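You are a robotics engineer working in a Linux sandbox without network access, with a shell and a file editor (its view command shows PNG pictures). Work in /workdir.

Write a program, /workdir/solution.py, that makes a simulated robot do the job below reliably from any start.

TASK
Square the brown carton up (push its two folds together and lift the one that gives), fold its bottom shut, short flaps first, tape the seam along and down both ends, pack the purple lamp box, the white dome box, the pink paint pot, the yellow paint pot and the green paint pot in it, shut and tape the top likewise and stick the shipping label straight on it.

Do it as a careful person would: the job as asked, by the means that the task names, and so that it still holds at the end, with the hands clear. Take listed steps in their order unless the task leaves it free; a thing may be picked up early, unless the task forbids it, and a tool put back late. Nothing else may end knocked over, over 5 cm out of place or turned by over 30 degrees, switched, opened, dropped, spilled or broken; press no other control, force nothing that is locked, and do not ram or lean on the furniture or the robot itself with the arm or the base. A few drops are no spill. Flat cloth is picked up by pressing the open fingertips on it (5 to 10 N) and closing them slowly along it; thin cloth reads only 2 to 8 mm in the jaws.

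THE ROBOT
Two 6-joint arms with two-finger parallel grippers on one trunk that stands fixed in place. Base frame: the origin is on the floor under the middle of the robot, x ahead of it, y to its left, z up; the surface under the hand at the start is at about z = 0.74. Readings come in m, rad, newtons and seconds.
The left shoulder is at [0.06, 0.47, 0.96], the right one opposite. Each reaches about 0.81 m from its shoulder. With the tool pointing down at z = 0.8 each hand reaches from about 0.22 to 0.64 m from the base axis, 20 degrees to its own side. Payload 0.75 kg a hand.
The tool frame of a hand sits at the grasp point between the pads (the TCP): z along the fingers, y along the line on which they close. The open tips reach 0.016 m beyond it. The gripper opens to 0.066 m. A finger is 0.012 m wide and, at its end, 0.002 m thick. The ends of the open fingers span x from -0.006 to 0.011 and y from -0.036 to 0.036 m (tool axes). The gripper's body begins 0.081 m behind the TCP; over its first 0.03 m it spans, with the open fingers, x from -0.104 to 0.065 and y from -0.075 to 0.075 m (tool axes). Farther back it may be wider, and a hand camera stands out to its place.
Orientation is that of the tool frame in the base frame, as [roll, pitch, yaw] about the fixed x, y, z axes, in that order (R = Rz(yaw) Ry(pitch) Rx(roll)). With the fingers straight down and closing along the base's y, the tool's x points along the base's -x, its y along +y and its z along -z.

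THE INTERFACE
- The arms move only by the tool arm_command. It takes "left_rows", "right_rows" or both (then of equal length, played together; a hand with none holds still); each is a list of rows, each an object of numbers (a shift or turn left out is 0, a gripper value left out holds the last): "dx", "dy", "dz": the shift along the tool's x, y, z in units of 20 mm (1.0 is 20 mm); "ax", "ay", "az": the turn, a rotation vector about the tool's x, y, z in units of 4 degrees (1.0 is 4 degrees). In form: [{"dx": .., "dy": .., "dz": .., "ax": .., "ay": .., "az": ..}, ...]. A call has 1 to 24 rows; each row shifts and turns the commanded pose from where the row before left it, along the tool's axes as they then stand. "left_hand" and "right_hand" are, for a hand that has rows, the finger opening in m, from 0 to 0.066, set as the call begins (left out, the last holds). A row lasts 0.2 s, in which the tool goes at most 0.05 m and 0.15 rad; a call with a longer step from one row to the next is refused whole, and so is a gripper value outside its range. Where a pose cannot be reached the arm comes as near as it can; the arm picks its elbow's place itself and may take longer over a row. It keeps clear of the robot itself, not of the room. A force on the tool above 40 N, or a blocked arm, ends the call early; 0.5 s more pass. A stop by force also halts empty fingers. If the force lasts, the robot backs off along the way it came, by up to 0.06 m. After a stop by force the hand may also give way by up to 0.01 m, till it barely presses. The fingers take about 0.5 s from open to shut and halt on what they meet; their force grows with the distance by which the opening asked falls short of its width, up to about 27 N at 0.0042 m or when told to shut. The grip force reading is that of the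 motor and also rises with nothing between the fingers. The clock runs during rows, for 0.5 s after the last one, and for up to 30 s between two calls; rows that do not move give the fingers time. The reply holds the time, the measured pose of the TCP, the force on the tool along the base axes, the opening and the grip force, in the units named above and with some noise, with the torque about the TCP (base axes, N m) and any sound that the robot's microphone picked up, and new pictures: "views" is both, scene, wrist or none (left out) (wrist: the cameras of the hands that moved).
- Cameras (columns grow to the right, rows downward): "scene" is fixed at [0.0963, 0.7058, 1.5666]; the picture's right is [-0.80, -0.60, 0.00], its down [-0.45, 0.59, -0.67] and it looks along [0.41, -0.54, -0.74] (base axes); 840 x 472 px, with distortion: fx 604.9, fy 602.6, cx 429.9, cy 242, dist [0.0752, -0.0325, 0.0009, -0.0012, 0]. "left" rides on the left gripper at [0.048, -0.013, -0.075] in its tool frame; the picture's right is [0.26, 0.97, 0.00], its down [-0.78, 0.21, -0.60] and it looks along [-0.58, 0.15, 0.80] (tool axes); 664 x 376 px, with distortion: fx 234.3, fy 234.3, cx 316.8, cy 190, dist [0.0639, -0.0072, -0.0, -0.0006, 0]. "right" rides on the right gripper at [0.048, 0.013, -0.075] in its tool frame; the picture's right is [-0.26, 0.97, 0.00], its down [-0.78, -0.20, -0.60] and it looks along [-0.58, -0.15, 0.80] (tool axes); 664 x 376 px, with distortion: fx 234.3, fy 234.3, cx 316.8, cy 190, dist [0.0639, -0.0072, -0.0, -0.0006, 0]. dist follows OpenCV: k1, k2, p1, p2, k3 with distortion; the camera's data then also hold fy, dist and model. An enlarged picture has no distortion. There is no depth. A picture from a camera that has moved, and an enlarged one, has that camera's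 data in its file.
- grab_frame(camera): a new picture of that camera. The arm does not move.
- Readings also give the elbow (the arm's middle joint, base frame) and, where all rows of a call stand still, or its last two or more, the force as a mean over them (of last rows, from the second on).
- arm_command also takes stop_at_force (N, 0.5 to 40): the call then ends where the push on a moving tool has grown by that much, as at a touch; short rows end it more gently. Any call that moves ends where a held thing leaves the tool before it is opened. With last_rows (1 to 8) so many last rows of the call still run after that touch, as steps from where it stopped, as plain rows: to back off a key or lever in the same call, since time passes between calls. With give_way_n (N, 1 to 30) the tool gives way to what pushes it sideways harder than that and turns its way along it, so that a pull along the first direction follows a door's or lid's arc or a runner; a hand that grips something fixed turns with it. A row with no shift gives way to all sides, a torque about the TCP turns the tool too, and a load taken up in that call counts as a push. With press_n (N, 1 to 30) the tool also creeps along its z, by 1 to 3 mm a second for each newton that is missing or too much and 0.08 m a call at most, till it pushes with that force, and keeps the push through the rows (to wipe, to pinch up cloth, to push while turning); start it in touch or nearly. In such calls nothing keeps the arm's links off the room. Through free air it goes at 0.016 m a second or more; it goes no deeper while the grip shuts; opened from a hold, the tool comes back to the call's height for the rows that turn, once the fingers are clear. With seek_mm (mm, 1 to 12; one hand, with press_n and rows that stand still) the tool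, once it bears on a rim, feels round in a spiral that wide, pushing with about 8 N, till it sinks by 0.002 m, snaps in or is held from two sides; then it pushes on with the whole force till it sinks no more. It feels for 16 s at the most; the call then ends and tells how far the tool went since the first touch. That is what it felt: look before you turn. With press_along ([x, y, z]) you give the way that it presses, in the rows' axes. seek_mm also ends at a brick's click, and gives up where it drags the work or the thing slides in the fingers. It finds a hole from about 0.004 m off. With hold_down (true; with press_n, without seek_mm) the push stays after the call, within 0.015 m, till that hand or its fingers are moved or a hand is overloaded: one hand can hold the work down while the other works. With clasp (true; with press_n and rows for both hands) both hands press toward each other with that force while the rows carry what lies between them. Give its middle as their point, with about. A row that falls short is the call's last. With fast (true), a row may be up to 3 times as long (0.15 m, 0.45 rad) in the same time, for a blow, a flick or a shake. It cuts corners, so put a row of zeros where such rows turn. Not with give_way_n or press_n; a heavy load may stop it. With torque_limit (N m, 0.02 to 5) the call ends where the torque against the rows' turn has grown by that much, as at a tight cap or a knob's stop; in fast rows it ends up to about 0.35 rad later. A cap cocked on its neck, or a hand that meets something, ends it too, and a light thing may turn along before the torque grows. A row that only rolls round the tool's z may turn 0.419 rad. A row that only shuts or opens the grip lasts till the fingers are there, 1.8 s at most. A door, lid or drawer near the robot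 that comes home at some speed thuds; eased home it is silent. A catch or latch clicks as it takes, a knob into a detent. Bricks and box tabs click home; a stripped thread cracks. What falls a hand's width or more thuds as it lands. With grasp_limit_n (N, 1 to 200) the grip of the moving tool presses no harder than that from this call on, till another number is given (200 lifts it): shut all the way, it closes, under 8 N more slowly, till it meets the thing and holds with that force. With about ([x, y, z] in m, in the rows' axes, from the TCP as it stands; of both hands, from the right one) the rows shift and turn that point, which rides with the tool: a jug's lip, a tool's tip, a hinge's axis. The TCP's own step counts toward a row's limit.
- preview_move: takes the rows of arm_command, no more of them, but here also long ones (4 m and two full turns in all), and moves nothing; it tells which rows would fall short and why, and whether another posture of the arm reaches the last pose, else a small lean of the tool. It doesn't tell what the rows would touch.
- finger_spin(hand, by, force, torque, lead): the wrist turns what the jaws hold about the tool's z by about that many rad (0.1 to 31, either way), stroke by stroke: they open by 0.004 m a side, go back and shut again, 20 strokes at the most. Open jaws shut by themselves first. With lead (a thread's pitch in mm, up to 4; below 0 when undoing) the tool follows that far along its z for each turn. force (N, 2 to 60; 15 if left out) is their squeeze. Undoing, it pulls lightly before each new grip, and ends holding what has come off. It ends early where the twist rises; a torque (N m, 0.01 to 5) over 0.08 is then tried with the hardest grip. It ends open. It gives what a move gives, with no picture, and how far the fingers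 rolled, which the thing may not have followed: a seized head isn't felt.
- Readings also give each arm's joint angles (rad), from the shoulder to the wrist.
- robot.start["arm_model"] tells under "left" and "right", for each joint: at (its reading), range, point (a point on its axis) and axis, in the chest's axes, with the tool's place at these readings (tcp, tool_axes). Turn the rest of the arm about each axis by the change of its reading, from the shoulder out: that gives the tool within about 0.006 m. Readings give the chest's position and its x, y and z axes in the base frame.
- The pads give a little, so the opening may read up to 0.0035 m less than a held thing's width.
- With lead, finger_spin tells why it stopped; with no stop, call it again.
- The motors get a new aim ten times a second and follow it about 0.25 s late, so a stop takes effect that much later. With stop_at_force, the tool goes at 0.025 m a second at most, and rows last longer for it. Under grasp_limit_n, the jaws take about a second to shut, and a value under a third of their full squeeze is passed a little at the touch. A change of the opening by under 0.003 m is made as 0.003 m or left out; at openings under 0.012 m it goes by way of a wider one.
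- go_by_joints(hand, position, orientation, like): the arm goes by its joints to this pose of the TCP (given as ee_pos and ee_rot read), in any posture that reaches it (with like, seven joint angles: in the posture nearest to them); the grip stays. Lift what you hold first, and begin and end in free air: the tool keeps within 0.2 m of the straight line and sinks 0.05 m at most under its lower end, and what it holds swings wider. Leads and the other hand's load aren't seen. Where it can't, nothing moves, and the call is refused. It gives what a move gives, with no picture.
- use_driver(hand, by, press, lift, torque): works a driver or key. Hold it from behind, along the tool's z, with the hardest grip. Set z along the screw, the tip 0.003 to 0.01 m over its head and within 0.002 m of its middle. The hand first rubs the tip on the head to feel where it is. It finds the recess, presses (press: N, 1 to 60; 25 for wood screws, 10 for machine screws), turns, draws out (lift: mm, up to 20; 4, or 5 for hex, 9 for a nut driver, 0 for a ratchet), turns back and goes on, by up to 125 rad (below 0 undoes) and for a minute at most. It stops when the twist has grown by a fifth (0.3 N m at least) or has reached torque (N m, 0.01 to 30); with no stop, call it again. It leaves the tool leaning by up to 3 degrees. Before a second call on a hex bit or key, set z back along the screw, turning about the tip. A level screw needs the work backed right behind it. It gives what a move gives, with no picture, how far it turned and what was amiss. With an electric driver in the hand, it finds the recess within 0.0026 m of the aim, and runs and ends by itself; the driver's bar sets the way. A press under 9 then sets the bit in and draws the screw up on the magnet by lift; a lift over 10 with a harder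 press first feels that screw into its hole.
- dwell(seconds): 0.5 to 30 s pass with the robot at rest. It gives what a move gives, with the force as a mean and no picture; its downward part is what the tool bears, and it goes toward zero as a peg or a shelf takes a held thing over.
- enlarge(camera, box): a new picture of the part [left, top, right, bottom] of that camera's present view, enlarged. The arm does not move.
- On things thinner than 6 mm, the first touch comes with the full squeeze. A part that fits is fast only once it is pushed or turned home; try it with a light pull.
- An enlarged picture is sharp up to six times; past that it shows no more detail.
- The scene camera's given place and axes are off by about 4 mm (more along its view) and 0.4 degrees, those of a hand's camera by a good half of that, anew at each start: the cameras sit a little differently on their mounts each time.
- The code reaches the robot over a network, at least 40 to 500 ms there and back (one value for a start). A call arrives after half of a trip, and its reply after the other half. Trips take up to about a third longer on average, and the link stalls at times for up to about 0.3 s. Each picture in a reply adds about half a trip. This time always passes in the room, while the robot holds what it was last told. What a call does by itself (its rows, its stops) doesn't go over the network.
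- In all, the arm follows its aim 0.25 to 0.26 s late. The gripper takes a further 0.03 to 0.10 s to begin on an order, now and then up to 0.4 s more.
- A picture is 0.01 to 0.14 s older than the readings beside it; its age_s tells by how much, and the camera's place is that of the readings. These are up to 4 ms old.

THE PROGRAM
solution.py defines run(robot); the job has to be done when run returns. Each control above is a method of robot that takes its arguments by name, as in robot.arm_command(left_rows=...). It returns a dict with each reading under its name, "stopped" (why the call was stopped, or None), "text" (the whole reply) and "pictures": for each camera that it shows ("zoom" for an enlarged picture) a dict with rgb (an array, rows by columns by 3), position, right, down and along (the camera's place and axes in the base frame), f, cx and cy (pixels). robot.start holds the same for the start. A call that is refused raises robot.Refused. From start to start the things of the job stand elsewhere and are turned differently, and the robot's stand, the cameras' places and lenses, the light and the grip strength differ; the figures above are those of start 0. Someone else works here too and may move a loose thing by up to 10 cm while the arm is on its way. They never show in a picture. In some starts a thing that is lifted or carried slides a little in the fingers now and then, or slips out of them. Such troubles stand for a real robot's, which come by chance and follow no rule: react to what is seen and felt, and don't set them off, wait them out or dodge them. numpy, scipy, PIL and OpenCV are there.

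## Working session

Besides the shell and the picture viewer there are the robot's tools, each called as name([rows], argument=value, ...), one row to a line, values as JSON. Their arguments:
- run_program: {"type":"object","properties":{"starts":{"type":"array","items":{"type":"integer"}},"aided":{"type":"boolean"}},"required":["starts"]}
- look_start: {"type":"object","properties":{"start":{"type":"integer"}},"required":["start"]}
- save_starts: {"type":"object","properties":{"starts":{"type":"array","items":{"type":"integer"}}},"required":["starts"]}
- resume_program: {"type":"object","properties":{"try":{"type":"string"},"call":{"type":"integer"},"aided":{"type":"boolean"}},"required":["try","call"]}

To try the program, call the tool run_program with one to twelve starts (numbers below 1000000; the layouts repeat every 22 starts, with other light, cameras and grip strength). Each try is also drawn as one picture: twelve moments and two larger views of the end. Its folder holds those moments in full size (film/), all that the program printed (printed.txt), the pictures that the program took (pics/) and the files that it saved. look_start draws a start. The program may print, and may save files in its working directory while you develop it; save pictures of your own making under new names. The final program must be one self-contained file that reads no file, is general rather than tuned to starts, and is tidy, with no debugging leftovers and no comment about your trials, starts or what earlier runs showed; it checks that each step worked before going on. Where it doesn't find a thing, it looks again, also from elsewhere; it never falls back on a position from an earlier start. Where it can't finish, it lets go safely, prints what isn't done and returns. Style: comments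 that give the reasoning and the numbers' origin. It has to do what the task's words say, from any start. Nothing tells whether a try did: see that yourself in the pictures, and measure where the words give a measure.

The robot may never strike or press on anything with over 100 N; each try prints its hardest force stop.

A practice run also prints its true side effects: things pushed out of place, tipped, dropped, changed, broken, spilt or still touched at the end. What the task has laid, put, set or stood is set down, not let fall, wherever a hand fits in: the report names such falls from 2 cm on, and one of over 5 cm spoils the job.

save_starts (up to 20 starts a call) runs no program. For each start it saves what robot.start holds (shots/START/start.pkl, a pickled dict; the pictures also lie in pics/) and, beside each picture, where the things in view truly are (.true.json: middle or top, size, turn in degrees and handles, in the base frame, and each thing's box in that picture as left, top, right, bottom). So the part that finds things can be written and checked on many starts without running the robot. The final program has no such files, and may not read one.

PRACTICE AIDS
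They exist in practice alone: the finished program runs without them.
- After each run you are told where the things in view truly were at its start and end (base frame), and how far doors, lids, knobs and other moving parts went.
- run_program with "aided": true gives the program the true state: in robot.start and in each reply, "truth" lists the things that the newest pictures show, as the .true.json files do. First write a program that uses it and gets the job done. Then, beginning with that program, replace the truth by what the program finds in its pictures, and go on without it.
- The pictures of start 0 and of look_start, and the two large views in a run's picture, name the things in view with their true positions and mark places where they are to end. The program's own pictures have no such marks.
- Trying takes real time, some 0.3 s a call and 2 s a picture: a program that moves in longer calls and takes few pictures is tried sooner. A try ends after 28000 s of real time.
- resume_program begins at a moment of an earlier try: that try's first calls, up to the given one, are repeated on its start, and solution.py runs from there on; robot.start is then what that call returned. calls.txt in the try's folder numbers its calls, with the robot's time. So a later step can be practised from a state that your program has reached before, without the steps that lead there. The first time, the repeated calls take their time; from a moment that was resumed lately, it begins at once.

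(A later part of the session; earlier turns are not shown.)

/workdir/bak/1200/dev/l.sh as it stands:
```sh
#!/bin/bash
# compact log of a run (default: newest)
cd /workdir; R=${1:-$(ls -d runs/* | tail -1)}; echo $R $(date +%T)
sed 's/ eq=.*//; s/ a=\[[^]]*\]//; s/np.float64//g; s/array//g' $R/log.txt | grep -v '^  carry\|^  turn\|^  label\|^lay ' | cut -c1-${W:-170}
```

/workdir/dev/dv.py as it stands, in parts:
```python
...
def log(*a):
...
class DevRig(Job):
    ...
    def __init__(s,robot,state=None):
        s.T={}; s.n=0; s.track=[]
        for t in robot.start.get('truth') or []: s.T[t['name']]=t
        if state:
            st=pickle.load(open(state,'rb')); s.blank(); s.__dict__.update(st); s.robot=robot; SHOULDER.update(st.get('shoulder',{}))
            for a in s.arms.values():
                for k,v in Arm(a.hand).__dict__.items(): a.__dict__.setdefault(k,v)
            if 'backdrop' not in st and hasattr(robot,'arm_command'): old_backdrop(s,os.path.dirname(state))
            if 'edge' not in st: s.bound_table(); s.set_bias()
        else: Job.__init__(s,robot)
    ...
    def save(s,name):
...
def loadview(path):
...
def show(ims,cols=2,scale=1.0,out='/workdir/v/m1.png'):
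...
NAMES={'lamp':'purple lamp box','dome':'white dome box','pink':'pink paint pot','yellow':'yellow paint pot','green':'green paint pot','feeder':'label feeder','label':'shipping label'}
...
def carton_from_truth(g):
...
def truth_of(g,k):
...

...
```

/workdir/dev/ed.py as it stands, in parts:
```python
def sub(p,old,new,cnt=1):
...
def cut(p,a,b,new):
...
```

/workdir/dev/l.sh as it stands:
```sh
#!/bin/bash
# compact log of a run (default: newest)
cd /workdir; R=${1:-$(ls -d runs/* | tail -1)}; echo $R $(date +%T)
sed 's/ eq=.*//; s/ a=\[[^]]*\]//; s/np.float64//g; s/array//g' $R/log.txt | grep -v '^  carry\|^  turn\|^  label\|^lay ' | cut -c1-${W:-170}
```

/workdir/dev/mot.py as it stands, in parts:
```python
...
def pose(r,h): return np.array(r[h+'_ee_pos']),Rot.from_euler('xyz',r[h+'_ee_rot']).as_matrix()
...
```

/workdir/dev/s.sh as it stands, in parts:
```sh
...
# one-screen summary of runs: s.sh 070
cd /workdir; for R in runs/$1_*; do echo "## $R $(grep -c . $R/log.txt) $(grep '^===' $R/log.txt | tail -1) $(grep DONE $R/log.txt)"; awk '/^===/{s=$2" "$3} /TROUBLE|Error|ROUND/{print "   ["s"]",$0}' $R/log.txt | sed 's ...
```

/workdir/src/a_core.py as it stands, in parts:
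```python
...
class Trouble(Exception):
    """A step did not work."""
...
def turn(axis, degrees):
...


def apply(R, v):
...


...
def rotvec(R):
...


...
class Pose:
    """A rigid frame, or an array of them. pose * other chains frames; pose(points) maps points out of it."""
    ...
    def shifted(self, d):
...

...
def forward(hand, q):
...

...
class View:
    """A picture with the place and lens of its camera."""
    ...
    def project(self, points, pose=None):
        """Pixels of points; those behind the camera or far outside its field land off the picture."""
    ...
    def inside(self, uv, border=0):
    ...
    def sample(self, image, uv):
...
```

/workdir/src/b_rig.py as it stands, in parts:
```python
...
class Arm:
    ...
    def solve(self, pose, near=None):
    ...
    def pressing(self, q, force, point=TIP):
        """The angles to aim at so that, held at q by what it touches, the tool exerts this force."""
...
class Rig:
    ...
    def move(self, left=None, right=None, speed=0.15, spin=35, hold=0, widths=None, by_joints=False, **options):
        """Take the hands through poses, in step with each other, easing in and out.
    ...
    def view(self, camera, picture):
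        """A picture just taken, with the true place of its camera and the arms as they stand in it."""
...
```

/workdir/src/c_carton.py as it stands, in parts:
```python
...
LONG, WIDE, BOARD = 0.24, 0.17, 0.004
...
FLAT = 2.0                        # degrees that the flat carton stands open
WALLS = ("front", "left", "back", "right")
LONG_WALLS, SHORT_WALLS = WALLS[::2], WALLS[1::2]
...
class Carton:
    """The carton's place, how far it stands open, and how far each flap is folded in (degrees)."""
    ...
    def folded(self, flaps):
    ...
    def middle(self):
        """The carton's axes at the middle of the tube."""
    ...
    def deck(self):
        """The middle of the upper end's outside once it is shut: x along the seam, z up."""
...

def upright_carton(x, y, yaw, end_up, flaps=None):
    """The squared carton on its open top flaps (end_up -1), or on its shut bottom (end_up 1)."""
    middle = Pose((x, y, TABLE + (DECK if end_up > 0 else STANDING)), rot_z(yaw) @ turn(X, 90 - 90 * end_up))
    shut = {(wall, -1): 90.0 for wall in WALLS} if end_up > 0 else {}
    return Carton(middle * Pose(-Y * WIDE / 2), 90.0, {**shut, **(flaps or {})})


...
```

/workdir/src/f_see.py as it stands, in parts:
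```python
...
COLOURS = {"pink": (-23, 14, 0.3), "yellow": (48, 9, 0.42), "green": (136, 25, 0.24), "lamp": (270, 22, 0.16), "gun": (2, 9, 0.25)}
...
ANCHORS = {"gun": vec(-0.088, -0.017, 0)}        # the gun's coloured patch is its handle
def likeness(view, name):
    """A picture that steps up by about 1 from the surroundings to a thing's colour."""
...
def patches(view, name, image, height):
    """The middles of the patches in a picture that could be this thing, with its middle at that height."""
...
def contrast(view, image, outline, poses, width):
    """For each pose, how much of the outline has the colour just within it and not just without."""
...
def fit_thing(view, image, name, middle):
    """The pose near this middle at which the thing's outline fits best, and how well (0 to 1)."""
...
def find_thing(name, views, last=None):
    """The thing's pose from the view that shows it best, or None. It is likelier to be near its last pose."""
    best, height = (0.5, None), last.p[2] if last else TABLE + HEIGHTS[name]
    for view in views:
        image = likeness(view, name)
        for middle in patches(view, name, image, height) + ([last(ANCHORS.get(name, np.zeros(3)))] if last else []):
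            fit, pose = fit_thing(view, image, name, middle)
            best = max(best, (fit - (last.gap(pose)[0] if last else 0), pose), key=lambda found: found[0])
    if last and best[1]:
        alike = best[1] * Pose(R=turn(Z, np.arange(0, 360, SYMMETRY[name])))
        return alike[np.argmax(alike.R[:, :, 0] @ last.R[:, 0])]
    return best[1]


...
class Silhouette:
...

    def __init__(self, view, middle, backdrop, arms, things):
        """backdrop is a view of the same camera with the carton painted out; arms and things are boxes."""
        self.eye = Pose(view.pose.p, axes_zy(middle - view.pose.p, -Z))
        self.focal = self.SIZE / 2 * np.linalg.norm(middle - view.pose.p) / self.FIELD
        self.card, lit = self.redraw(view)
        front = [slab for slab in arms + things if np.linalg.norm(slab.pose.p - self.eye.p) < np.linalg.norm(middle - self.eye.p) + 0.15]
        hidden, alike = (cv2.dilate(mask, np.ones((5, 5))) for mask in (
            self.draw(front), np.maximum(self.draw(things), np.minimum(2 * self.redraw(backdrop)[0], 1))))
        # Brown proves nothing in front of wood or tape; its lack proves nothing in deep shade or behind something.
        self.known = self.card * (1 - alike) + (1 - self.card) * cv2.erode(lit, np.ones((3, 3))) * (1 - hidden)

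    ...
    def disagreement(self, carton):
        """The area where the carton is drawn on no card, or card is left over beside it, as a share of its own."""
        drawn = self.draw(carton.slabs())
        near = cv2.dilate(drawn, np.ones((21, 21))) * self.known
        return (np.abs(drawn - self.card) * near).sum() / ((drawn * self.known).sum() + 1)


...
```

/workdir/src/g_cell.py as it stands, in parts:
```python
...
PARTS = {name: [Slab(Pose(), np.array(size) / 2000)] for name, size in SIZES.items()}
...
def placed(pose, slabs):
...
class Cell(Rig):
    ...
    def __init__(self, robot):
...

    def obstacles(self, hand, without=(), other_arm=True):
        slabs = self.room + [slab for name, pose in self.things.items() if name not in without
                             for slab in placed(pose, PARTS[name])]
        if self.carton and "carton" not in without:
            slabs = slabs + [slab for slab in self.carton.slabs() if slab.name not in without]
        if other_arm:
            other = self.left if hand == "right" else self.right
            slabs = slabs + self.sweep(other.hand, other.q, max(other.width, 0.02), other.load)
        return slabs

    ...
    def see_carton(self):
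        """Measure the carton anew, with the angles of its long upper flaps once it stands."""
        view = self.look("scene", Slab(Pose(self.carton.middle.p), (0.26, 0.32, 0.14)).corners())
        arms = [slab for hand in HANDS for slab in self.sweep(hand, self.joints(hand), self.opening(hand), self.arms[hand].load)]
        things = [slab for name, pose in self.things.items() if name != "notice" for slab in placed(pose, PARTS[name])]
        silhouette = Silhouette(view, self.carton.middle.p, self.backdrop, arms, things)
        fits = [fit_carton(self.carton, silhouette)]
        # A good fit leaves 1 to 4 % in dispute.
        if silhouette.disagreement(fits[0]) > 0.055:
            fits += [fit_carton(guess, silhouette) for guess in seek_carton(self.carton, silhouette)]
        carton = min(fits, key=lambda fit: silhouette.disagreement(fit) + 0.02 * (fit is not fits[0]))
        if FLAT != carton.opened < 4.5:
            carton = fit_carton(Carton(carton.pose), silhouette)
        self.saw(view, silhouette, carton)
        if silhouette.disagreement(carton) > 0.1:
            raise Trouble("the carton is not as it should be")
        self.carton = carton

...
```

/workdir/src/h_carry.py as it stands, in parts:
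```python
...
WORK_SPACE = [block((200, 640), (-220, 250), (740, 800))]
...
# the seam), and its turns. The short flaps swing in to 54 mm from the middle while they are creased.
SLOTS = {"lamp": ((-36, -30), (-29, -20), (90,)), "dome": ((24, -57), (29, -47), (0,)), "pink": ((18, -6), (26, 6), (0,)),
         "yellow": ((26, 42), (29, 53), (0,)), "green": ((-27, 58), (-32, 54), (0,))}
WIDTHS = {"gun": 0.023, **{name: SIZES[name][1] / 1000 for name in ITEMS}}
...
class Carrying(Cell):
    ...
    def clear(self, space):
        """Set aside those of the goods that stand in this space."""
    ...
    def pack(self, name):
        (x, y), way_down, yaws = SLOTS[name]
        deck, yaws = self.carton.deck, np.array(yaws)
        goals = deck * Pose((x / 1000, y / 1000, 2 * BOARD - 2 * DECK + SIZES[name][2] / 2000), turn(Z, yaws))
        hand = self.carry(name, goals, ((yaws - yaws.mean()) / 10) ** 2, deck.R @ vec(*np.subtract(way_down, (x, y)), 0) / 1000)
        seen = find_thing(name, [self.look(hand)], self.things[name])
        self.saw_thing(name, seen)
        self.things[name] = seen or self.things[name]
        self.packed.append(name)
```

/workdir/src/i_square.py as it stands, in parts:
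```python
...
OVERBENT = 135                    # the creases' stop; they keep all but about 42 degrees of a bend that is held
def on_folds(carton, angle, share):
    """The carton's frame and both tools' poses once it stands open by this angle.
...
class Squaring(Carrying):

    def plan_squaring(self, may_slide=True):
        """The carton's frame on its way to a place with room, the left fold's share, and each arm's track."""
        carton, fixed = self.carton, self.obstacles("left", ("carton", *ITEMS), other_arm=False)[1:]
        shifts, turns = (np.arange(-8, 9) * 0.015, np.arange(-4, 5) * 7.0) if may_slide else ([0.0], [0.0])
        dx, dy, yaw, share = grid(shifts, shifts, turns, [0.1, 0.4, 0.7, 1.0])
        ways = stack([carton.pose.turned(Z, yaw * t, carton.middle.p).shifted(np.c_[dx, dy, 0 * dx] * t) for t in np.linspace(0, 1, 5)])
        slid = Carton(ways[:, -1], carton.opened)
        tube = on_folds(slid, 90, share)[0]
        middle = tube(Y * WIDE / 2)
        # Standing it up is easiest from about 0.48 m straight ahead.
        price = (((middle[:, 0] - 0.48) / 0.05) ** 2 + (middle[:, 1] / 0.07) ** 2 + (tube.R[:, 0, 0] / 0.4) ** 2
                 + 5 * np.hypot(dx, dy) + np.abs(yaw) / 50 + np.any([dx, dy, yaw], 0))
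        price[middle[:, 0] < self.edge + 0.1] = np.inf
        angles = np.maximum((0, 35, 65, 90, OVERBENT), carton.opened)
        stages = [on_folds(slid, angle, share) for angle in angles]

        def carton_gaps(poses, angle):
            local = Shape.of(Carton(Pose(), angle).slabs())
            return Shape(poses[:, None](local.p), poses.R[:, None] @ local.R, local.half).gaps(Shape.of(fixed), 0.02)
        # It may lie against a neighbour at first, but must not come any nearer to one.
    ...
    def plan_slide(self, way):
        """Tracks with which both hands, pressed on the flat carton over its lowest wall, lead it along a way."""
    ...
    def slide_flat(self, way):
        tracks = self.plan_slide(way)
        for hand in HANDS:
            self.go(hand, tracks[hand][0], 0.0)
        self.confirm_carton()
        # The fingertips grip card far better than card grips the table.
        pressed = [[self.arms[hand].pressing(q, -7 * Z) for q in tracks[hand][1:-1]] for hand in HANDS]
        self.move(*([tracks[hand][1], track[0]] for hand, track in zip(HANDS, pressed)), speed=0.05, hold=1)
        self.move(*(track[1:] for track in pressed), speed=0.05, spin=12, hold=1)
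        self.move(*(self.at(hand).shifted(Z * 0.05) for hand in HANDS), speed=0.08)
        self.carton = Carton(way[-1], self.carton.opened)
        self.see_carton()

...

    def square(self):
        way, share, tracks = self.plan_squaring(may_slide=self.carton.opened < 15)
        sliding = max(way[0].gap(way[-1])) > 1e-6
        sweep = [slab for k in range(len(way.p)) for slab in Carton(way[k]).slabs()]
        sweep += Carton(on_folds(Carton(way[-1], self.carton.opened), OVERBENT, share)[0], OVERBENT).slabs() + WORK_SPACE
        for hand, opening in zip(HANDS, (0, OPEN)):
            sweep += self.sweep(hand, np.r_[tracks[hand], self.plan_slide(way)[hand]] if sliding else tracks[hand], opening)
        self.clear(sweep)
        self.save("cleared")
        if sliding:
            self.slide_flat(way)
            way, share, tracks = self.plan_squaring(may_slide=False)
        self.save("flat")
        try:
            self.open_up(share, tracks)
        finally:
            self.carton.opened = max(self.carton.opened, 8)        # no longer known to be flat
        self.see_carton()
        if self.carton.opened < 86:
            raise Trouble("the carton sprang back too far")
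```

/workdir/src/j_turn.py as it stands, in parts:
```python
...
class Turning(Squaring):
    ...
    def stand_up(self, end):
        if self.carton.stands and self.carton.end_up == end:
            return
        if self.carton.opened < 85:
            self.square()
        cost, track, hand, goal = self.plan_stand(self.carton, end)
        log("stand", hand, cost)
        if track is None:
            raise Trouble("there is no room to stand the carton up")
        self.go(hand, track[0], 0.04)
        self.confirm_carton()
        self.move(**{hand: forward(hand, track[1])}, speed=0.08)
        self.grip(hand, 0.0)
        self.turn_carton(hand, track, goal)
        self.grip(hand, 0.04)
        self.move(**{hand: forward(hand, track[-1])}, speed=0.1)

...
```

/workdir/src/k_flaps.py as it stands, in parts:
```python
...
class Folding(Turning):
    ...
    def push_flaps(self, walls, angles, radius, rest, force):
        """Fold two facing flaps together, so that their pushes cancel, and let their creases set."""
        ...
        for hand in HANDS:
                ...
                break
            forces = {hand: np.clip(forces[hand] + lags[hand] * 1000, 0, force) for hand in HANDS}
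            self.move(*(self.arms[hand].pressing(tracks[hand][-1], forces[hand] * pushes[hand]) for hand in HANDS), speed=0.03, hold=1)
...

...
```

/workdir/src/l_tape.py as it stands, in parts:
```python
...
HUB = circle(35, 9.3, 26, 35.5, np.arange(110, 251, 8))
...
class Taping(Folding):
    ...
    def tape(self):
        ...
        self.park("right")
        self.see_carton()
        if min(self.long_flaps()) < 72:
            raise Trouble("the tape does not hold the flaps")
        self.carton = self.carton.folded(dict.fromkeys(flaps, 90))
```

View /workdir/v/m1.png

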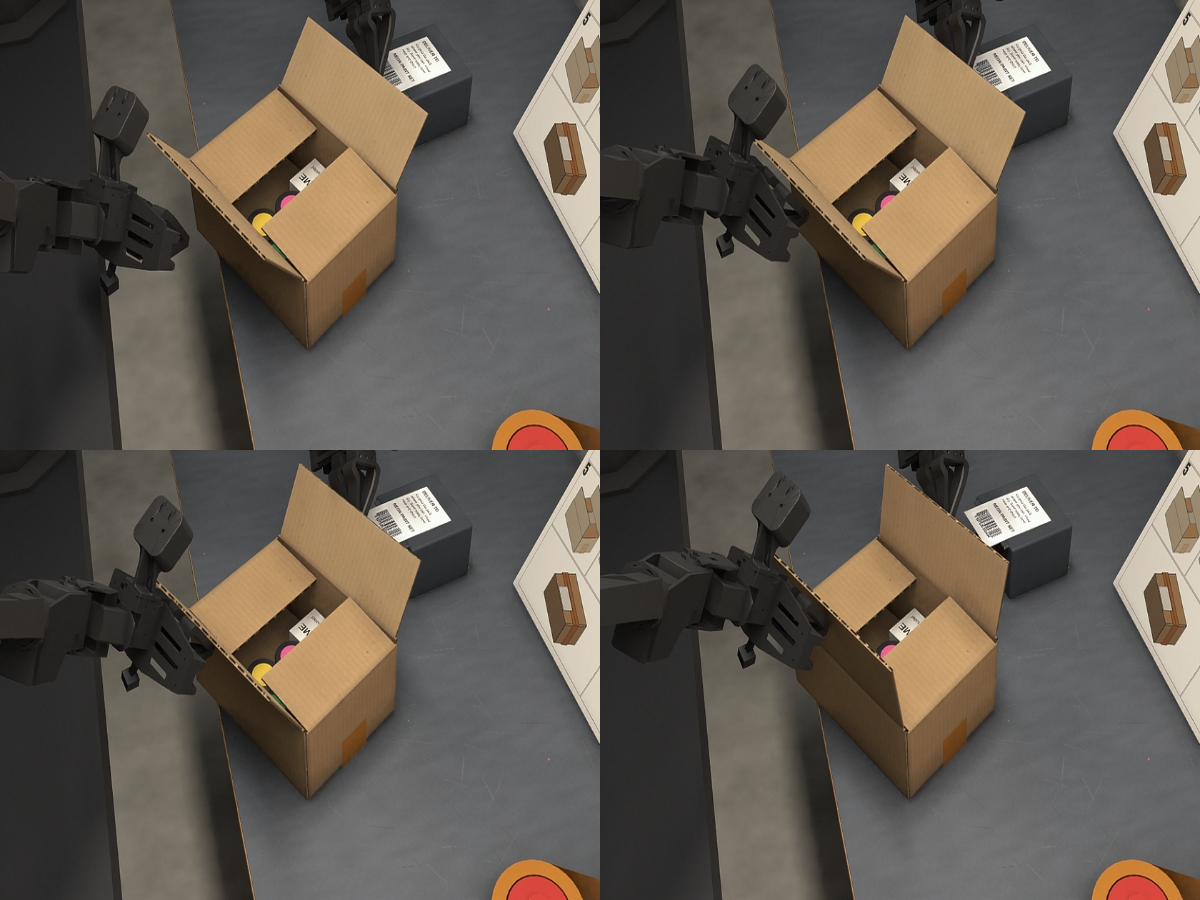

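```bash
cd /workdir && for r in 081_start3 081_start4 081_start11; do echo $r; grep 'HELD.*placed.*deck\|SAW [a-z]* [0-9]' runs/$r/log.txt | tail -20 | grep -A1 placed | grep -v '^--' | sed 's/np.float64//g; s/array//g' | cut -c1-150; grep -A3 '^=== 13' runs/$r/log.txt | grep 'SAW n' | cut -c1-150; done; python - <<'E'
import sys; sys.path.insert(0,'/workdir/dev')
from dv import *
for r,c in (('081_start3',412),('081_start4',None),('081_start11',None)):
    L=open(f'runs/{r}/log.txt').read(); c=[l for l in L.splitlines() if l.startswith('SAVED fold_short_flaps_1')][0].split()[-1]
    st=pickle.load(open(f'runs/{r}/c{c}.pkl','rb')); g=type('G',(),st)
    t=carton_from_truth(g); d=t.deck.inv(); print(r,c,t.opened)
    for k in ITEMS:
        p=truth_of(g,k)
        print('  ',k,g.T[NAMES[k]].get('n'),np.round(d(p.p)*1000),np.round(np.degrees(rotvec((d*p).R))[2]),g.T[NAMES[k]]['tilt'])
E
```

```text
081_start3
   HELD dome placed n=328/328 w=0.05 in tool=[ 8. -2. 19.] tilt=1 yaw=140.0 deck=[ 21. -60. -71.]
   SAW dome 331 None err None
   HELD pink placed n=351/351 w=0.0462 in tool=[ 6. -0. 19.] tilt=0 yaw=-112.0 deck=[ 17.  -6. -73.]
   SAW pink 354 [ 2.4 -2.5  0. ] err (([ 1.1, -1. ,  3. ]), (6.1))
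   HELD yellow placed n=373/373 w=0.0462 in tool=[ 7. -1. 20.] tilt=2 yaw=108.0 deck=[ 22.  43. -70.]
   SAW yellow 376 None err None
   HELD green placed n=403/403 w=0.0466 in tool=[ 8. -0. 20.] tilt=1 yaw=104.0 deck=[-27.  58. -73.]
   SAW green 406 None err None
   SAW n=410 d=0.065 moved=0 mid=[0.426 0.006 0.793] open=90.0 f1=-49 b1=-40 | err=[3.5 0.5 0.7] [ 0.1 -0.   1.4] true open=88 -44 -39
081_start4
   HELD lamp placed n=309/309 w=0.0351 in tool=[ 7. -0. 17.] tilt=1 yaw=50.0 deck=[-39. -33. -68.]
   SAW lamp 312 [3.5 0.5 0. ] err (([-1.1,  0.2,  1. ]), (0.1))
   HELD dome placed n=334/334 w=0.0502 in tool=[ 8.  0. 18.] tilt=1 yaw=-40.0 deck=[ 20. -60. -69.]
   SAW dome 337 None err None
   HELD pink placed n=357/357 w=0.046 in tool=[ 4.  4. 21.] tilt=0 yaw=43.0 deck=[ 19. -11. -70.]
   SAW pink 360 [ 3.5 -1.   0. ] err (([ 0.1, -3.9,  2. ]), (3.0))
   HELD yellow placed n=383/383 w=0.0463 in tool=[ 8. -3. 20.] tilt=0 yaw=134.0 deck=[ 25.  38. -74.]
   SAW yellow 386 None err None
   HELD green placed n=411/411 w=0.0468 in tool=[ 9. -2. 18.] tilt=1 yaw=125.0 deck=[-28.  56. -71.]
   SAW green 414 None err None
   SAW n=417 d=0.048 moved=0 mid=[0.401 0.005 0.793] open=90.0 f1=-43 b1=-39 | err=[0.5 2.9 0.7] [-0. -0.  0.] true open=90 -43 -40
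081_start11
   HELD lamp placed n=278/278 w=0.035 in tool=[ 6.  1. 15.] tilt=1 yaw=-129.0 deck=[-39. -28. -79.]
   SAW lamp 281 [-1.  -2.9  0. ] err (([-1.9, -0.1,  1. ]), (-1.2))
   HELD dome placed n=301/301 w=0.05 in tool=[ 7.  0. 20.] tilt=0 yaw=140.0 deck=[ 21. -59. -71.]
   SAW dome 304 [ 4.  -3.5  0. ] err (([-2. , -0.8,  2. ]), (3.8))
   HELD pink placed n=324/324 w=0.0462 in tool=[ 6.  0. 21.] tilt=1 yaw=18.0 deck=[ 14.  -8. -72.]
   SAW pink 327 [ 3.6 -0.9  0. ] err (([-1.3, -0.9,  4. ]), (5.5))
   HELD yellow placed n=347/347 w=0.0462 in tool=[ 9. -1. 21.] tilt=1 yaw=66.0 deck=[ 20.  38. -71.]
   SAW yellow 350 None err None
   HELD green placed n=371/371 w=0.0465 in tool=[ 9. -0. 20.] tilt=1 yaw=140.0 deck=[-31.  55. -68.]
   SAW green 374 None err None
   SAW n=378 d=0.045 moved=0 mid=[0.391 0.008 0.793] open=90.0 f1=-41 b1=-41 | err=[0.6 1.6 1. ] [-0.1 -0.   0.7] true open=88 -44 -41
081_start3 412 87.8
   lamp 412 [-42. -32. -82.] 91.0 0
   dome 412 [ 20. -58. -79.] 2.0 5
   pink 412 [ 13.  -9. -80.] 109.0 5
   yellow 412 [ 20.  39. -79.] -29.0 6
   green 412 [-31.  54. -79.] -35.0 7
081_start4 419 90.0
   lamp 419 [-38. -32. -82.] -91.0 0
   dome 419 [ 20. -60. -79.] 179.0 5
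   pink 419 [ 18. -10. -79.] -94.0 5
   yellow 419 [ 25.  37. -79.] 0.0 7
   green 419 [-26.  53. -79.] -17.0 7
081_start11 380 87.9
   lamp 380 [-37. -30. -82.] 91.0 0
   dome 380 [ 20. -59. -79.] -1.0 5
   pink 380 [ 13.  -9. -81.] -122.0 0
   yellow 380 [ 20.  39. -79.] -70.0 6
   green 380 [-29.  54. -79.] -1.0 7
```

```bash
cd /workdir && W=170 dev/l.sh runs/081_start5 | grep 'squaring\|SAW n\|SAVED\|TROUBLE\|clear\|bias'; W=170 dev/l.sh runs/081_start4 | grep 'squaring\|SAW n\|SAVED\|TROUBLE\|clear\|bias' | head -12;  W=170 dev/l.sh runs/081_start6 | grep -A40 '^=== 8' | grep 'lamp' | head; ls runs/081_start6/pics | tail -12 | tr '\n' ' '
```

```text
bias [-0.0013 -0.0001  0.    ] 0.24003552698195257
   SAW n=26 d=0.016 moved=1 mid=[ 0.412 -0.065  0.747] open=2.0  | err=[ 0.3 -0.9 -0. ] [ 0.  -0.  -0.2] true open=2 
SAVED square_0_0 after call 28
squaring -0.045 0.045 21.0 0.7 8.329607794168906
clear green [0.288  0.1927 0.76  ] [0.27 0.32 0.76] 0.6763306240962634
SAVED cleared after call 42
   SAW n=47 d=0.037 moved=0 mid=[ 0.411 -0.065  0.747] open=2.0  | err=[ 0.2 -0.5 -0. ] [ 0.  -0.  -0.9] true open=2 
   SAW n=51 d=0.042 moved=7 mid=[ 0.372 -0.024  0.747] open=2.0  | err=[ 0.3 -0.8 -0. ] [ 0.  -0.  -0.2] true open=2 
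TROUBLE 51 there is no room to square the carton square:209 plan_squaring:62
   SAW n=60 d=0.018 moved=1 mid=[ 0.373 -0.024  0.747] open=2.0  no truth
SAVED square_0_1 after call 62
squaring 0.0 0.0 7.0 0.7 6.410596791936005
SAVED cleared after call 62
   SAW n=66 d=0.041 moved=0 mid=[ 0.373 -0.024  0.747] open=2.0  | err=[ 0.6 -0.5 -0. ] [ 0.  -0.  -0.1] true open=2 
   SAW n=70 d=0.039 moved=1 mid=[ 0.372 -0.023  0.747] open=2.0  | err=[ 0.7 -0.5 -0. ] [ 0. -0.  0.] true open=2 
TROUBLE 70 there is no room to square the carton square:209 plan_squaring:62
   SAW n=78 d=0.017 moved=0 mid=[ 0.372 -0.023  0.747] open=2.0  no truth
SAVED square_0_2 after call 80
squaring 0.015 0.0 7.0 0.7 7.058151200431498
SAVED cleared after call 80
   SAW n=84 d=0.040 moved=0 mid=[ 0.372 -0.023  0.747] open=2.0  | err=[ 0.6 -0.4 -0. ] [ 0. -0.  0.] true open=2 
   SAW n=88 d=0.036 moved=4 mid=[ 0.384 -0.021  0.747] open=2.0  | err=[ 1.1 -0.3 -0. ] [ 0.  -0.  -0.1] true open=2 
TROUBLE 88 there is no room to square the carton square:209 plan_squaring:62
    g.survey(); g.set_bias(); log('bias',g.bias,g.edge); work(g)
    way, share, tracks = self.plan_squaring(may_slide=False)
  File "/workdir/src/i_square.py", line 62, in plan_squaring
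bias [-0.0059  0.0024  0.    ] 0.26820900912895984
   SAW n=26 d=0.028 moved=1 mid=[ 0.43  -0.083  0.747] open=2.0  | err=[-0.6 -0.5 -0. ] [ 0. -0.  0.] true open=2 
SAVED square_0_0 after call 28
squaring -0.015 0.015 14.0 0.4 3.5801258626597994
clear lamp [ 0.3497 -0.3394  0.756 ] [ 0.3132 -0.365   0.756 ] 0.17835255064674066
SAVED cleared after call 45
   SAW n=49 d=0.050 moved=0 mid=[ 0.431 -0.083  0.747] open=2.0  | err=[-0.2 -0.3 -0. ] [ 0.   0.  -0.5] true open=2 
   SAW n=53 d=0.062 moved=3 mid=[ 0.417 -0.069  0.747] open=2.0  | err=[-1.6 -0.6 -0. ] [ 0.  0. -1.] true open=2 
TROUBLE 53 there is no room to square the carton square:209 plan_squaring:62
   SAW n=61 d=0.030 moved=1 mid=[ 0.419 -0.069  0.747] open=2.0  | err=[-0.  -0.5 -0. ] [ 0.  -0.  -0.2] true open=2 
SAVED square_0_1 after call 63
squaring 0.015 -0.015 14.0 0.1 2.9444490836392956
=== 8 pack lamp n 244 clock 694.1
   ROUND lamp 250 moved None true [-3.  1.  0.]
SAVED packlamp_1_0 after call 250
   SAW lamp 252 None err None
TROUBLE 258 the lamp was moved pack:119 carry:89 pick_up:55 see_thing:242
   ROUND lamp 261 moved None true [-3.  0.  0.]
SAVED packlamp_1_1 after call 261
   SAW lamp 263 None err None
TROUBLE 269 the lamp was moved pack:119 carry:89 pick_up:55 see_thing:242
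   ROUND lamp 272 moved None true [-3.  0.  0.]
313_zoom.json 313_zoom.png 314_zoom.json 314_zoom.png 316_right.json 316_right.png 318_zoom.json 318_zoom.png 319_zoom.json 319_zoom.png 321_right.json 321_right.png 
```

```bash
cd /workdir && python - <<'E'
import sys; sys.path.insert(0,'dev')
from dv import *
ims=[]
for f in ['313_zoom','314_zoom','316_right','321_right']:
    v=View(loadview(f'runs/081_start6/pics/{f}.png')); L=likeness(v,'lamp')
    uv=v.project(vec(0.385,-0.452,0.772))[0]; print(f,uv,v.size)
    if not v.inside(uv): continue
    x,y=uv.astype(int); sl=np.s_[max(y-90,0):y+90,max(x-120,0):x+120]
    ims+=[cv2.resize(v.rgb[sl],None,fx=2,fy=2),cv2.resize(np.dstack([(L[sl]*170).astype(np.uint8)]*3),None,fx=2,fy=2)]
    hsv=cv2.cvtColor(v.rgb.astype(np.float32)/255,cv2.COLOR_RGB2HSV)
    for d in (-0.048,-0.02,0,0.02,0.048):
        u=v.project(vec(0.385,-0.452+d,0.772))[0].astype(int); print('   ',v.rgb[u[1],u[0]],np.round(hsv[u[1],u[0]],2))
    print(fit_thing(v,L,'lamp',vec(0.385,-0.452,0.756))[0])
show(ims,2)
E
```

```text
313_zoom [ 681.5232 -162.4058] [840. 475.]
314_zoom [544.5913 134.6861] [840. 475.]
    [195 184 208] [267.5    0.12   0.82]
    [230 225 239] [261.43   0.06   0.94]
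    [243 235 250] [272.     0.06   0.98]
    [193 179 205] [272.31   0.13   0.8 ]
    [195 182 207] [271.2    0.12   0.81]
0.49080363
316_right [309.0313  79.5783] [664. 376.]
    [137 126 157] [261.29   0.2    0.62]
    [201 203 212] [229.09   0.05   0.83]
    [124 114 140] [263.08   0.19   0.55]
    [ 88  71 109] [266.84   0.35   0.43]
    [15 14 16] [270.     0.12   0.06]
0.4236225
321_right [268.1521  59.4295] [664. 376.]
    [134  97 180] [266.75   0.46   0.71]
    [234 223 253] [262.     0.12   0.99]
    [187 169 211] [265.71   0.2    0.83]
    [128  93 170] [267.27   0.45   0.67]
    [135 101 178] [266.49   0.43   0.7 ]
0.90410966
```

View /workdir/v/m1.png

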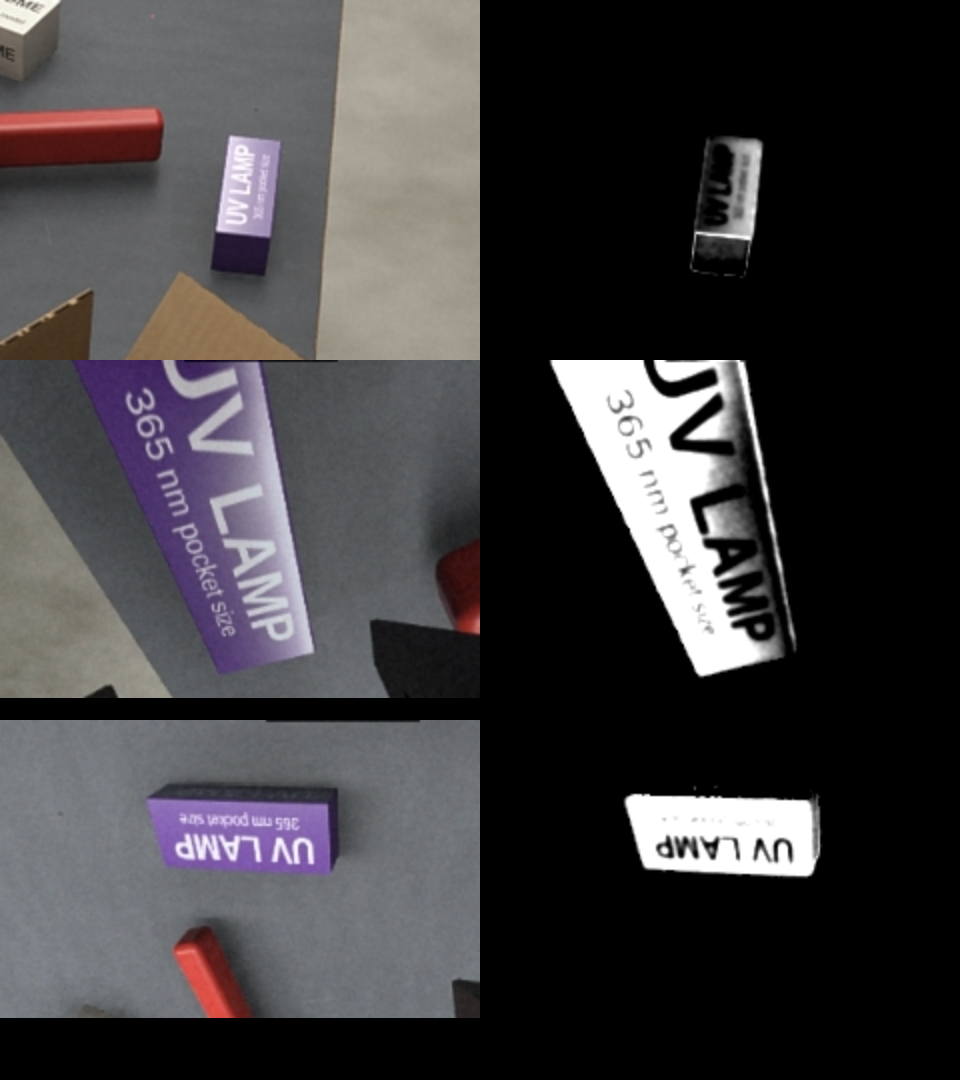

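```bash
cd /workdir && cat dev/t_fr.py | head -30; grep -n "contrast(\|fit_thing(\|\.packed\|\.opened\b.*90\|, 90\.0" src/*.py | cut -c1-170
```

```text
import sys; sys.path.insert(0,'/workdir/dev')
from dv import *
def recs(p):
    f=open(p,'rb'); out=[]
    while True:
        try: out+=pickle.load(f)
        except EOFError: return out
def Jinv(h,q):
    P,ax,pt=chain(h,q); J=np.r_[np.cross(ax,P.p-pt).T,ax.T]; return J
# implied joint torques from the readings in free moves
rows=[]
for r in ('070_start2','070_start11','070_start14','070_start0'):
    for h,_,read,aim,drive,w,F,T,n in recs(f'runs/{r}/rec.pkl'):
        if n<26: J=Jinv(h,read); rows.append(np.r_[J.T@np.r_[F,T],drive])
rows=np.array(rows); print('torque rms',rows[:,:6].std(0),'max',np.abs(rows[:,:6]).max(0),'slope',[(rows[:,k]*rows[:,6+k]).mean().round(2) for k in range(6)])
fr=np.percentile(np.abs(rows[:,:6]),95,axis=0); print(fr)
import itertools
S=np.array(list(itertools.product((-1,1),repeat=6)))
def worst(h,q): return np.linalg.norm((np.linalg.solve(Jinv(h,q).T,(S*fr).T))[:3],axis=0).max()
for q in ([0.41,0.41,2.3,-2.04,-0.37,1.18],[0.6,0.58,2.02,-1.68,-0.4,1.07],[0.54,0.49,2.13,-2.05,-0.37,1.36]): print(worst('left',np.array(q)))
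for r in ('070_start2','070_start11','070_start14'):
    R=recs(f'runs/{r}/rec.pkl'); print(r,[(n,h[0],round(worst(h,read)),round(np.linalg.norm(F)),round(read[4],2)) for h,_,read,aim,drive,w,F,T,n in R if np.linalg.norm(F)>17][:25])
src/c_carton.py:111:    return Carton(middle * Pose(-Y * WIDE / 2), 90.0, {**shut, **(flaps or {})})
src/f_see.py:64:def contrast(view, image, outline, poses, width):
src/f_see.py:74:def fit_thing(view, image, name, middle):
src/f_see.py:82:        best = contrast(view, image, outline, poses * Pose(-anchor), max(step, pixel)).argmax()
src/f_see.py:87:    return contrast(view, image, outline, pose[None], max(0.002, 1.5 * pixel))[0], pose
src/f_see.py:96:            fit, pose = fit_thing(view, image, name, middle)
src/f_see.py:109:    fits = np.max([contrast(view, likeness(view, "notice"), edge, poses, 0.005) for view in views], axis=0)
src/g_cell.py:61:        self.packed = []
src/g_cell.py:156:                    fits = [(view, *fit_thing(view, likeness(view, name), name, found[name].p)) for view in views
src/g_cell.py:252:            if name in self.things and name not in self.packed:
src/h_carry.py:100:        for name in sorted(set(ITEMS) - set(self.packed), key=lambda name: -abs(self.things[name].p[1])):
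src/h_carry.py:123:        self.packed.append(name)
src/i_square.py:183:        self.carton = Carton(on_folds(self.carton, 90, share)[0], 90.0)
src/l_tape.py:49:        fits = sum(weight * contrast(view, image, outline, seen, width) for outline, width, weight in GUN_MARKS)
src/l_tape.py:83:        fits = contrast(view, likeness(view, "gun"), HUB, self.things["gun"] * Pose(shifts), 0.001)
```

```bash
cd /workdir && python - <<'E'
import sys; sys.path.insert(0,'/workdir/dev')
from dv import *
def recs(p):
    f=open(p,'rb'); out=[]
    while True:
        try: out+=pickle.load(f)
        except EOFError: return out
for r,ns in (('081_start5',[48,49,67,68,85,86]),('081_start4',[50,51])):
  for h,_,read,aim,drive,w,F,T,n in recs(f'runs/{r}/rec.pkl'):
    if n in ns: a,b=forward(h,read)(TIP),forward(h,aim)(TIP); print(r,n,h,np.round(a*1000),np.round((a-b)*1000,1),np.round(F))
for r,ns in (('081_start5',[47,51,66,70,84,88]),('081_start4',[49,53])):
  for n in ns:
    views,prior,free,c,T,n,sils=pickle.load(open(f'runs/{r}/see{n:03d}.pkl','rb'))
    print(n,np.round(prior.middle.p*1000),np.round(c.middle.p*1000),[round(np.degrees(np.arctan2(k.pose.R[1,0],k.pose.R[0,0])),1) for k in (prior,c)])
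E
```

```text
081_start5 48 left [453.  90. 749.] [ 1.  -1.9  7.8] [-4.  3.  9.]
081_start5 48 right [409. -71. 757.] [0.7 3.3 7.7] [-2. -0. 11.]
081_start5 49 left [354. 143. 748.] [ 2.3 -0.5  3.8] [ 5. -4. -1.]
081_start5 49 right [372. -29. 757.] [6.6 0.4 7.9] [-2. -7.  8.]
081_start5 67 left [370. 139. 748.] [ 0.5 -1.5  4.2] [ 0.  1. 13.]
081_start5 67 right [372. -29. 756.] [0.6 3.6 7.8] [-1. -2. 12.]
081_start5 68 left [354. 139. 748.] [3.1 0.2 4.3] [ 6. -3.  0.]
081_start5 68 right [371. -28. 757.] [-0.4  4.7  8.5] [-7. -6. 11.]
081_start5 85 left [366. 140. 749.] [ 0.9 -0.9  4.5] [-0.  2. 15.]
081_start5 85 right [371. -29. 757.] [0.6 3.5 8.2] [ 1. -2.  8.]
081_start5 86 left [365. 139. 749.] [3.8 0.  4.8] [ 5. -2. -0.]
081_start5 86 right [383. -28. 756.] [-3.2  4.3  7.6] [-9. -7.  9.]
081_start4 50 left [463.  60. 748.] [-1.5 -3.1  7.3] [1. 0. 8.]
081_start4 50 right [436. -89. 754.] [3.2 1.6 6.7] [ 1. -2. 15.]
081_start4 51 left [414.  81. 751.] [ 3.5 -1.   6.9] [ 7. -4.  0.]
081_start4 51 right [424. -77. 753.] [ 5.7 -0.5  6.6] [-4. -7.  8.]
47 [412. -65. 747.] [411. -65. 747.] [np.float64(73.7), np.float64(73.2)]
51 [367. -20. 747.] [372. -24. 747.] [np.float64(94.7), np.float64(90.2)]
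66 [373. -24. 747.] [373. -24. 747.] [np.float64(90.4), np.float64(90.3)]
70 [373. -24. 747.] [372. -23. 747.] [np.float64(97.4), np.float64(91.7)]
84 [372. -23. 747.] [372. -23. 747.] [np.float64(91.7), np.float64(91.7)]
88 [387. -23. 747.] [384. -21. 747.] [np.float64(98.7), np.float64(95.0)]
49 [430. -83. 747.] [431. -83. 747.] [np.float64(76.4), np.float64(75.8)]
53 [415. -68. 747.] [417. -69. 747.] [np.float64(90.4), np.float64(84.1)]
```

```bash
cd /workdir && python - <<'E'
import sys; sys.path.insert(0,'dev')
from ed import *
# glare
sub('src/f_see.py','''def contrast(view, image, outline, poses, width):
    """For each pose, how much of the outline has the colour just within it and not just without."""
    points, out = poses[:, None](outline[:, :3]), apply(poses.R[:, None], outline[:, 3:6])
    # A side that faces the camera may have the colour too, so there the thing ends at the side's foot.
    faced = ((view.pose.p - points) * out).sum(-1) > 0
    inner, outer = (view.sample(image, view.project(p.reshape(-1, 3))).reshape(faced.shape) for p in (
        points - out * width, points + out * width - Z * (faced * outline[:, 6])[..., None]))
    return np.tanh(np.nan_to_num(inner - outer)).mean(1)
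''','''def contrast(view, images, outline, poses, width):
    """For each pose, how much of the outline has a likeness just within it and not just without."""
    points, out = poses[:, None](outline[:, :3]), apply(poses.R[:, None], outline[:, 3:6])
    # A side that faces the camera may have the colour too, so there the thing ends at the side's foot.
    faced = ((view.pose.p - points) * out).sum(-1) > 0
    inner, outer = (view.project(p.reshape(-1, 3)) for p in (
        points - out * width, points + out * width - Z * (faced * outline[:, 6])[..., None]))
    steps = np.max([view.sample(image, inner) - view.sample(image, outer) for image in images], axis=0).reshape(faced.shape)
    # A fifth of the outline may be off the picture at no loss.
    return np.nansum(np.tanh(steps), axis=1) / np.maximum(np.isfinite(steps).sum(1), 0.8 * len(outline))
''')
sub('src/f_see.py','def fit_thing(view, image, name, middle):','def fit_thing(view, images, name, middle):')
sub('src/f_see.py','contrast(view, image, outline, poses * Pose(-anchor)','contrast(view, images, outline, poses * Pose(-anchor)')
sub('src/f_see.py','return contrast(view, image, outline, pose[None]','return contrast(view, images, outline, pose[None]')
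sub('src/f_see.py','''        for middle in patches(view, name, image, height) + ([last(ANCHORS.get(name, np.zeros(3)))] if last else []):
            fit, pose = fit_thing(view, image, name, middle)
''','''        fits = [fit_thing(view, [image], name, middle) for middle in patches(view, name, image, height)]
        if last:
            fits.append(fit_thing(view, [image], name, last(ANCHORS.get(name, np.zeros(3)))))
        if last and name in COLOURS and max(fit for fit, _ in fits) < 0.75:
            # Glare bleaches a glossy top, so where the thing was, white may stand in for its colour.
            fit, pose = fit_thing(view, [image, likeness(view, "white")], name, last(ANCHORS.get(name, np.zeros(3))))
            fits.append((fit - 0.15, pose))
        for fit, pose in fits:
''')
sub('src/f_see.py','contrast(view, likeness(view, "notice"), edge','contrast(view, [likeness(view, "white")], edge')
sub('src/g_cell.py','fit_thing(view, likeness(view, name), name','fit_thing(view, [likeness(view, name)], name')
sub('src/l_tape.py','contrast(view, image, outline, seen, width)','contrast(view, [image], outline, seen, width)')
sub('src/l_tape.py','contrast(view, likeness(view, "gun"), HUB','contrast(view, [likeness(view, "gun")], HUB')
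# silhouette
sub('src/f_see.py','''    def __init__(self, view, middle, backdrop, arms, things):
        """backdrop is a view of the same camera with the carton painted out; arms and things are boxes."""''','''    def __init__(self, view, middle, backdrop, covers, things):
        """backdrop is a view of the same camera with the carton painted out.

        covers are boxes that may hide card, and things are boxes that may also look like it."""''')
sub('src/f_see.py','for slab in arms + things if','for slab in covers + things if')
sub('src/f_see.py','/ ((drawn * self.known).sum() + 1)','/ ((drawn * np.maximum(self.known, 0.4)).sum() + 1)')
sub('src/g_cell.py','        self.packed = []\n','        self.packed = {}              # the things in and on the carton, in the frame of its deck\n')
sub('src/g_cell.py','''    def obstacles(self, hand, without=(), other_arm=True):
        slabs = self.room + [''','''    def contents(self):
        return [slab for name, pose in self.packed.items() for slab in placed(self.carton.deck * pose, PARTS[name])]

    def obstacles(self, hand, without=(), other_arm=True):
        slabs = self.room + self.contents() + [''')
sub('src/g_cell.py','self.backdrop, arms, things)','self.backdrop, arms + self.contents(), things)')
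sub('src/g_cell.py','if name in self.things and name not in self.packed:','if name in self.things:')
sub('src/h_carry.py','''        self.things[name] = seen or self.things[name]
        self.packed.append(name)''','''        self.packed[name] = deck.inv() * (seen or self.things[name])
        del self.things[name]''')
sub('src/h_carry.py','''SLOTS = {"lamp": ((-36, -30), (-29, -20), (90,)), "dome": ((24, -57), (29, -47), (0,)), "pink": ((18, -6), (26, 6), (0,)),
         "yellow": ((26, 42), (29, 53), (0,)), "green": ((-27, 58), (-32, 54), (0,))}''','''SLOTS = {"lamp": ((-31, -30), (-27, -20), (90,)), "dome": ((25, -57), (30, -47), (0,)), "pink": ((21, -6), (28, 6), (0,)),
         "yellow": ((28, 42), (30, 53), (0,)), "green": ((-24, 58), (-29, 54), (0,))}''')
sub('dev/dv.py',"            if 'backdrop' not in st","            if isinstance(s.packed,list): s.packed={n:s.carton.deck.inv()*s.things.pop(n) for n in s.packed}\n            if 'backdrop' not in st")
# a taped carton is square
sub('src/c_carton.py','''    return Carton(middle * Pose(-Y * WIDE / 2), 90.0, {**shut, **(flaps or {})})''','''    return Carton(middle * Pose(turn(Z, -SQUARE) @ X * WIDE / 2), SQUARE, {**shut, **(flaps or {})})''')
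sub('src/c_carton.py','''WALLS = (''','''SQUARE = 88.0                     # and that the squared one does; the play of its flaps leaves it a little short
WALLS = (''')
sub('src/c_carton.py','def upright_carton(x, y, yaw, end_up, flaps=None):','def upright_carton(x, y, yaw, end_up):')
sub('src/c_carton.py','{**shut, **(flaps or {})}','shut')
sub('src/j_turn.py','if self.carton.opened < 85:','if self.carton.opened < 85 and not self.carton.shut:')
sub('src/l_tape.py','''        self.carton = self.carton.folded(dict.fromkeys(flaps, 90))''','''        self.carton = self.carton.folded(dict.fromkeys(flaps, 90))
        self.carton.opened = SQUARE''')
sub('src/k_flaps.py','forces[hand] + lags[hand] * 1000,','forces[hand] + lags[hand] * 600,')
# slide
sub('src/i_square.py','''        self.move(*(self.at(hand).shifted(Z * 0.05) for hand in HANDS), speed=0.08)
        self.carton = Carton(way[-1], self.carton.opened)
''','''        # The soft arms leave it some degrees short, so they go on by what is seen to be left.
        self.carton = Carton(way[-1], self.carton.opened)
        self.see_carton()
        rest = way[-1] * self.carton.pose.inv()
        log("rest", way[-1].gap(self.carton.pose))
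        self.move(*(arm.pressing(arm.solve(rest * forward(hand, tracks[hand][-2])), -7 * Z) for hand, arm in self.arms.items()),
                  speed=0.05, spin=12, hold=1)
        self.move(*(self.at(hand).shifted(Z * 0.05) for hand in HANDS), speed=0.08)
        self.carton = Carton(way[-1], self.carton.opened)
''')
sub('src/i_square.py','''        self.see_carton()

    def bear(''','''        self.see_carton()
        log("rest", way[-1].gap(self.carton.pose))

    def bear(''')
sub('src/i_square.py','def plan_squaring(self, may_slide=True):','def plan_squaring(self, reluctance):')
sub('src/i_square.py','''        """The carton's frame on its way to a place with room, the left fold's share, and each arm's track."""''','''        """The carton's frame on its way to a place with room, the left fold's share, and each arm's track.

        reluctance is the price of sliding it at all."""''')
sub('src/i_square.py','if may_slide else','if carton.opened < 15 else')
sub('src/i_square.py','+ np.any([dx, dy, yaw], 0))','+ reluctance * np.any([dx, dy, yaw], 0))')
cut('src/i_square.py','    def square(self):','        self.save("flat")','''    def square(self):
        for reluctance in (1, 5, 15, 50):
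            way, share, tracks = self.plan_squaring(reluctance)
            sliding = max(way[0].gap(way[-1])) > 1e-6
            sweep = [slab for k in range(len(way.p)) for slab in Carton(way[k]).slabs()]
            sweep += Carton(on_folds(Carton(way[-1], self.carton.opened), OVERBENT, share)[0], OVERBENT).slabs() + WORK_SPACE
            for hand, opening in zip(HANDS, (0, OPEN)):
                sweep += self.sweep(hand, np.r_[tracks[hand], self.plan_slide(way)[hand]] if sliding else tracks[hand], opening)
            self.clear(sweep)
            self.save("cleared")
            if not sliding:
                break
            self.slide_flat(way)
        else:
            raise Trouble("the carton does not slide")
''')
E
grep -n "opened" src/*.py | grep -v "^src/i_square\|^src/c_carton" | cut -c1-160
cat > /tmp/t.py <<'E'
import sys; sys.path.insert(0,'/workdir/dev')
from dv import *
last=Pose((0.385,-0.452,0.756),turn(Z,-90))
for f in ['314_zoom','316_right','321_right']:
    v=View(loadview(f'/workdir/runs/081_start6/pics/{f}.png')); p=find_thing('lamp',[v],last); print(p and (p.p,last.gap(p)))
    print([fit_thing(v,[likeness(v,'lamp'),likeness(v,'white')],'lamp',last.p+d)[0].round(2) for d in (0,X*0.03,X*0.06,-X*0.05,Y*0.05,Y*.1)])
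E
python /tmp/t.py
```

```text
src/f_see.py:170:        return Carton(pose, carton.opened + x[3] * shears, carton.flaps).folded(
src/f_see.py:177:    shears = carton.opened > FLAT and not carton.shut
src/f_see.py:197:    for tip, yaw, opened in zip(*grid([0, -90, 90], np.arange(-60, 61, 20), [90] if carton.shut else [FLAT, 20, 45, 70, 90, 110])):
src/f_see.py:198:        guess = Carton(Pose(R=turn(Z, yaw) @ carton.pose.R @ turn(X, tip)), opened, carton.flaps)
src/g_cell.py:204:        if FLAT != carton.opened < 4.5:
src/j_turn.py:115:        if self.carton.opened < 85 and not self.carton.shut:
src/j_turn.py:142:                    goal = Carton(middle * carton.middle.inv() * carton.pose, carton.opened, carton.flaps)
src/l_tape.py:185:        self.carton.opened = SQUARE
(array([ 0.379, -0.45 ,  0.756]), (np.float64(0.006324555320336764), np.float64(0.29999999999997884)))
[np.float64(0.89), np.float64(0.38), np.float64(0.3), np.float64(0.28), np.float64(0.58), np.float64(0.27)]
(array([ 0.379 , -0.4545,  0.756 ]), (np.float64(0.006500000000000006), np.float64(1.5000000000000098)))
[np.float64(0.88), np.float64(0.38), np.float64(0.28), np.float64(0.4), np.float64(0.51), np.float64(0.12)]
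(array([ 0.3855, -0.452 ,  0.756 ]), (np.float64(0.0005000000000000004), np.float64(1.8000000000000074)))
[np.float64(0.9), np.float64(0.48), np.float64(0.34), np.float64(0.42), np.float64(0.53), np.float64(0.28)]
```

```bash
cd /workdir && sed -i 's/\[90\] if carton.shut/[SQUARE] if carton.shut/' src/f_see.py && ls runs/081_start11/pics/*.png | tail -6 && python - <<'E'
import sys; sys.path.insert(0,'dev')
from dv import *
fs=sorted(glob.glob('runs/081_start11/pics/*.png'),key=lambda f:int(os.path.basename(f).split('_')[0]))[-4:]
show([cv2.resize(cv2.imread(f)[:,:,::-1],(664,400)) for f in fs],2)
E
```

```text
runs/081_start11/pics/527_zoom.png
runs/081_start11/pics/528_zoom.png
runs/081_start11/pics/531_left.png
runs/081_start11/pics/543_left.png
runs/081_start11/pics/569_zoom.png
runs/081_start11/pics/570_zoom.png
```

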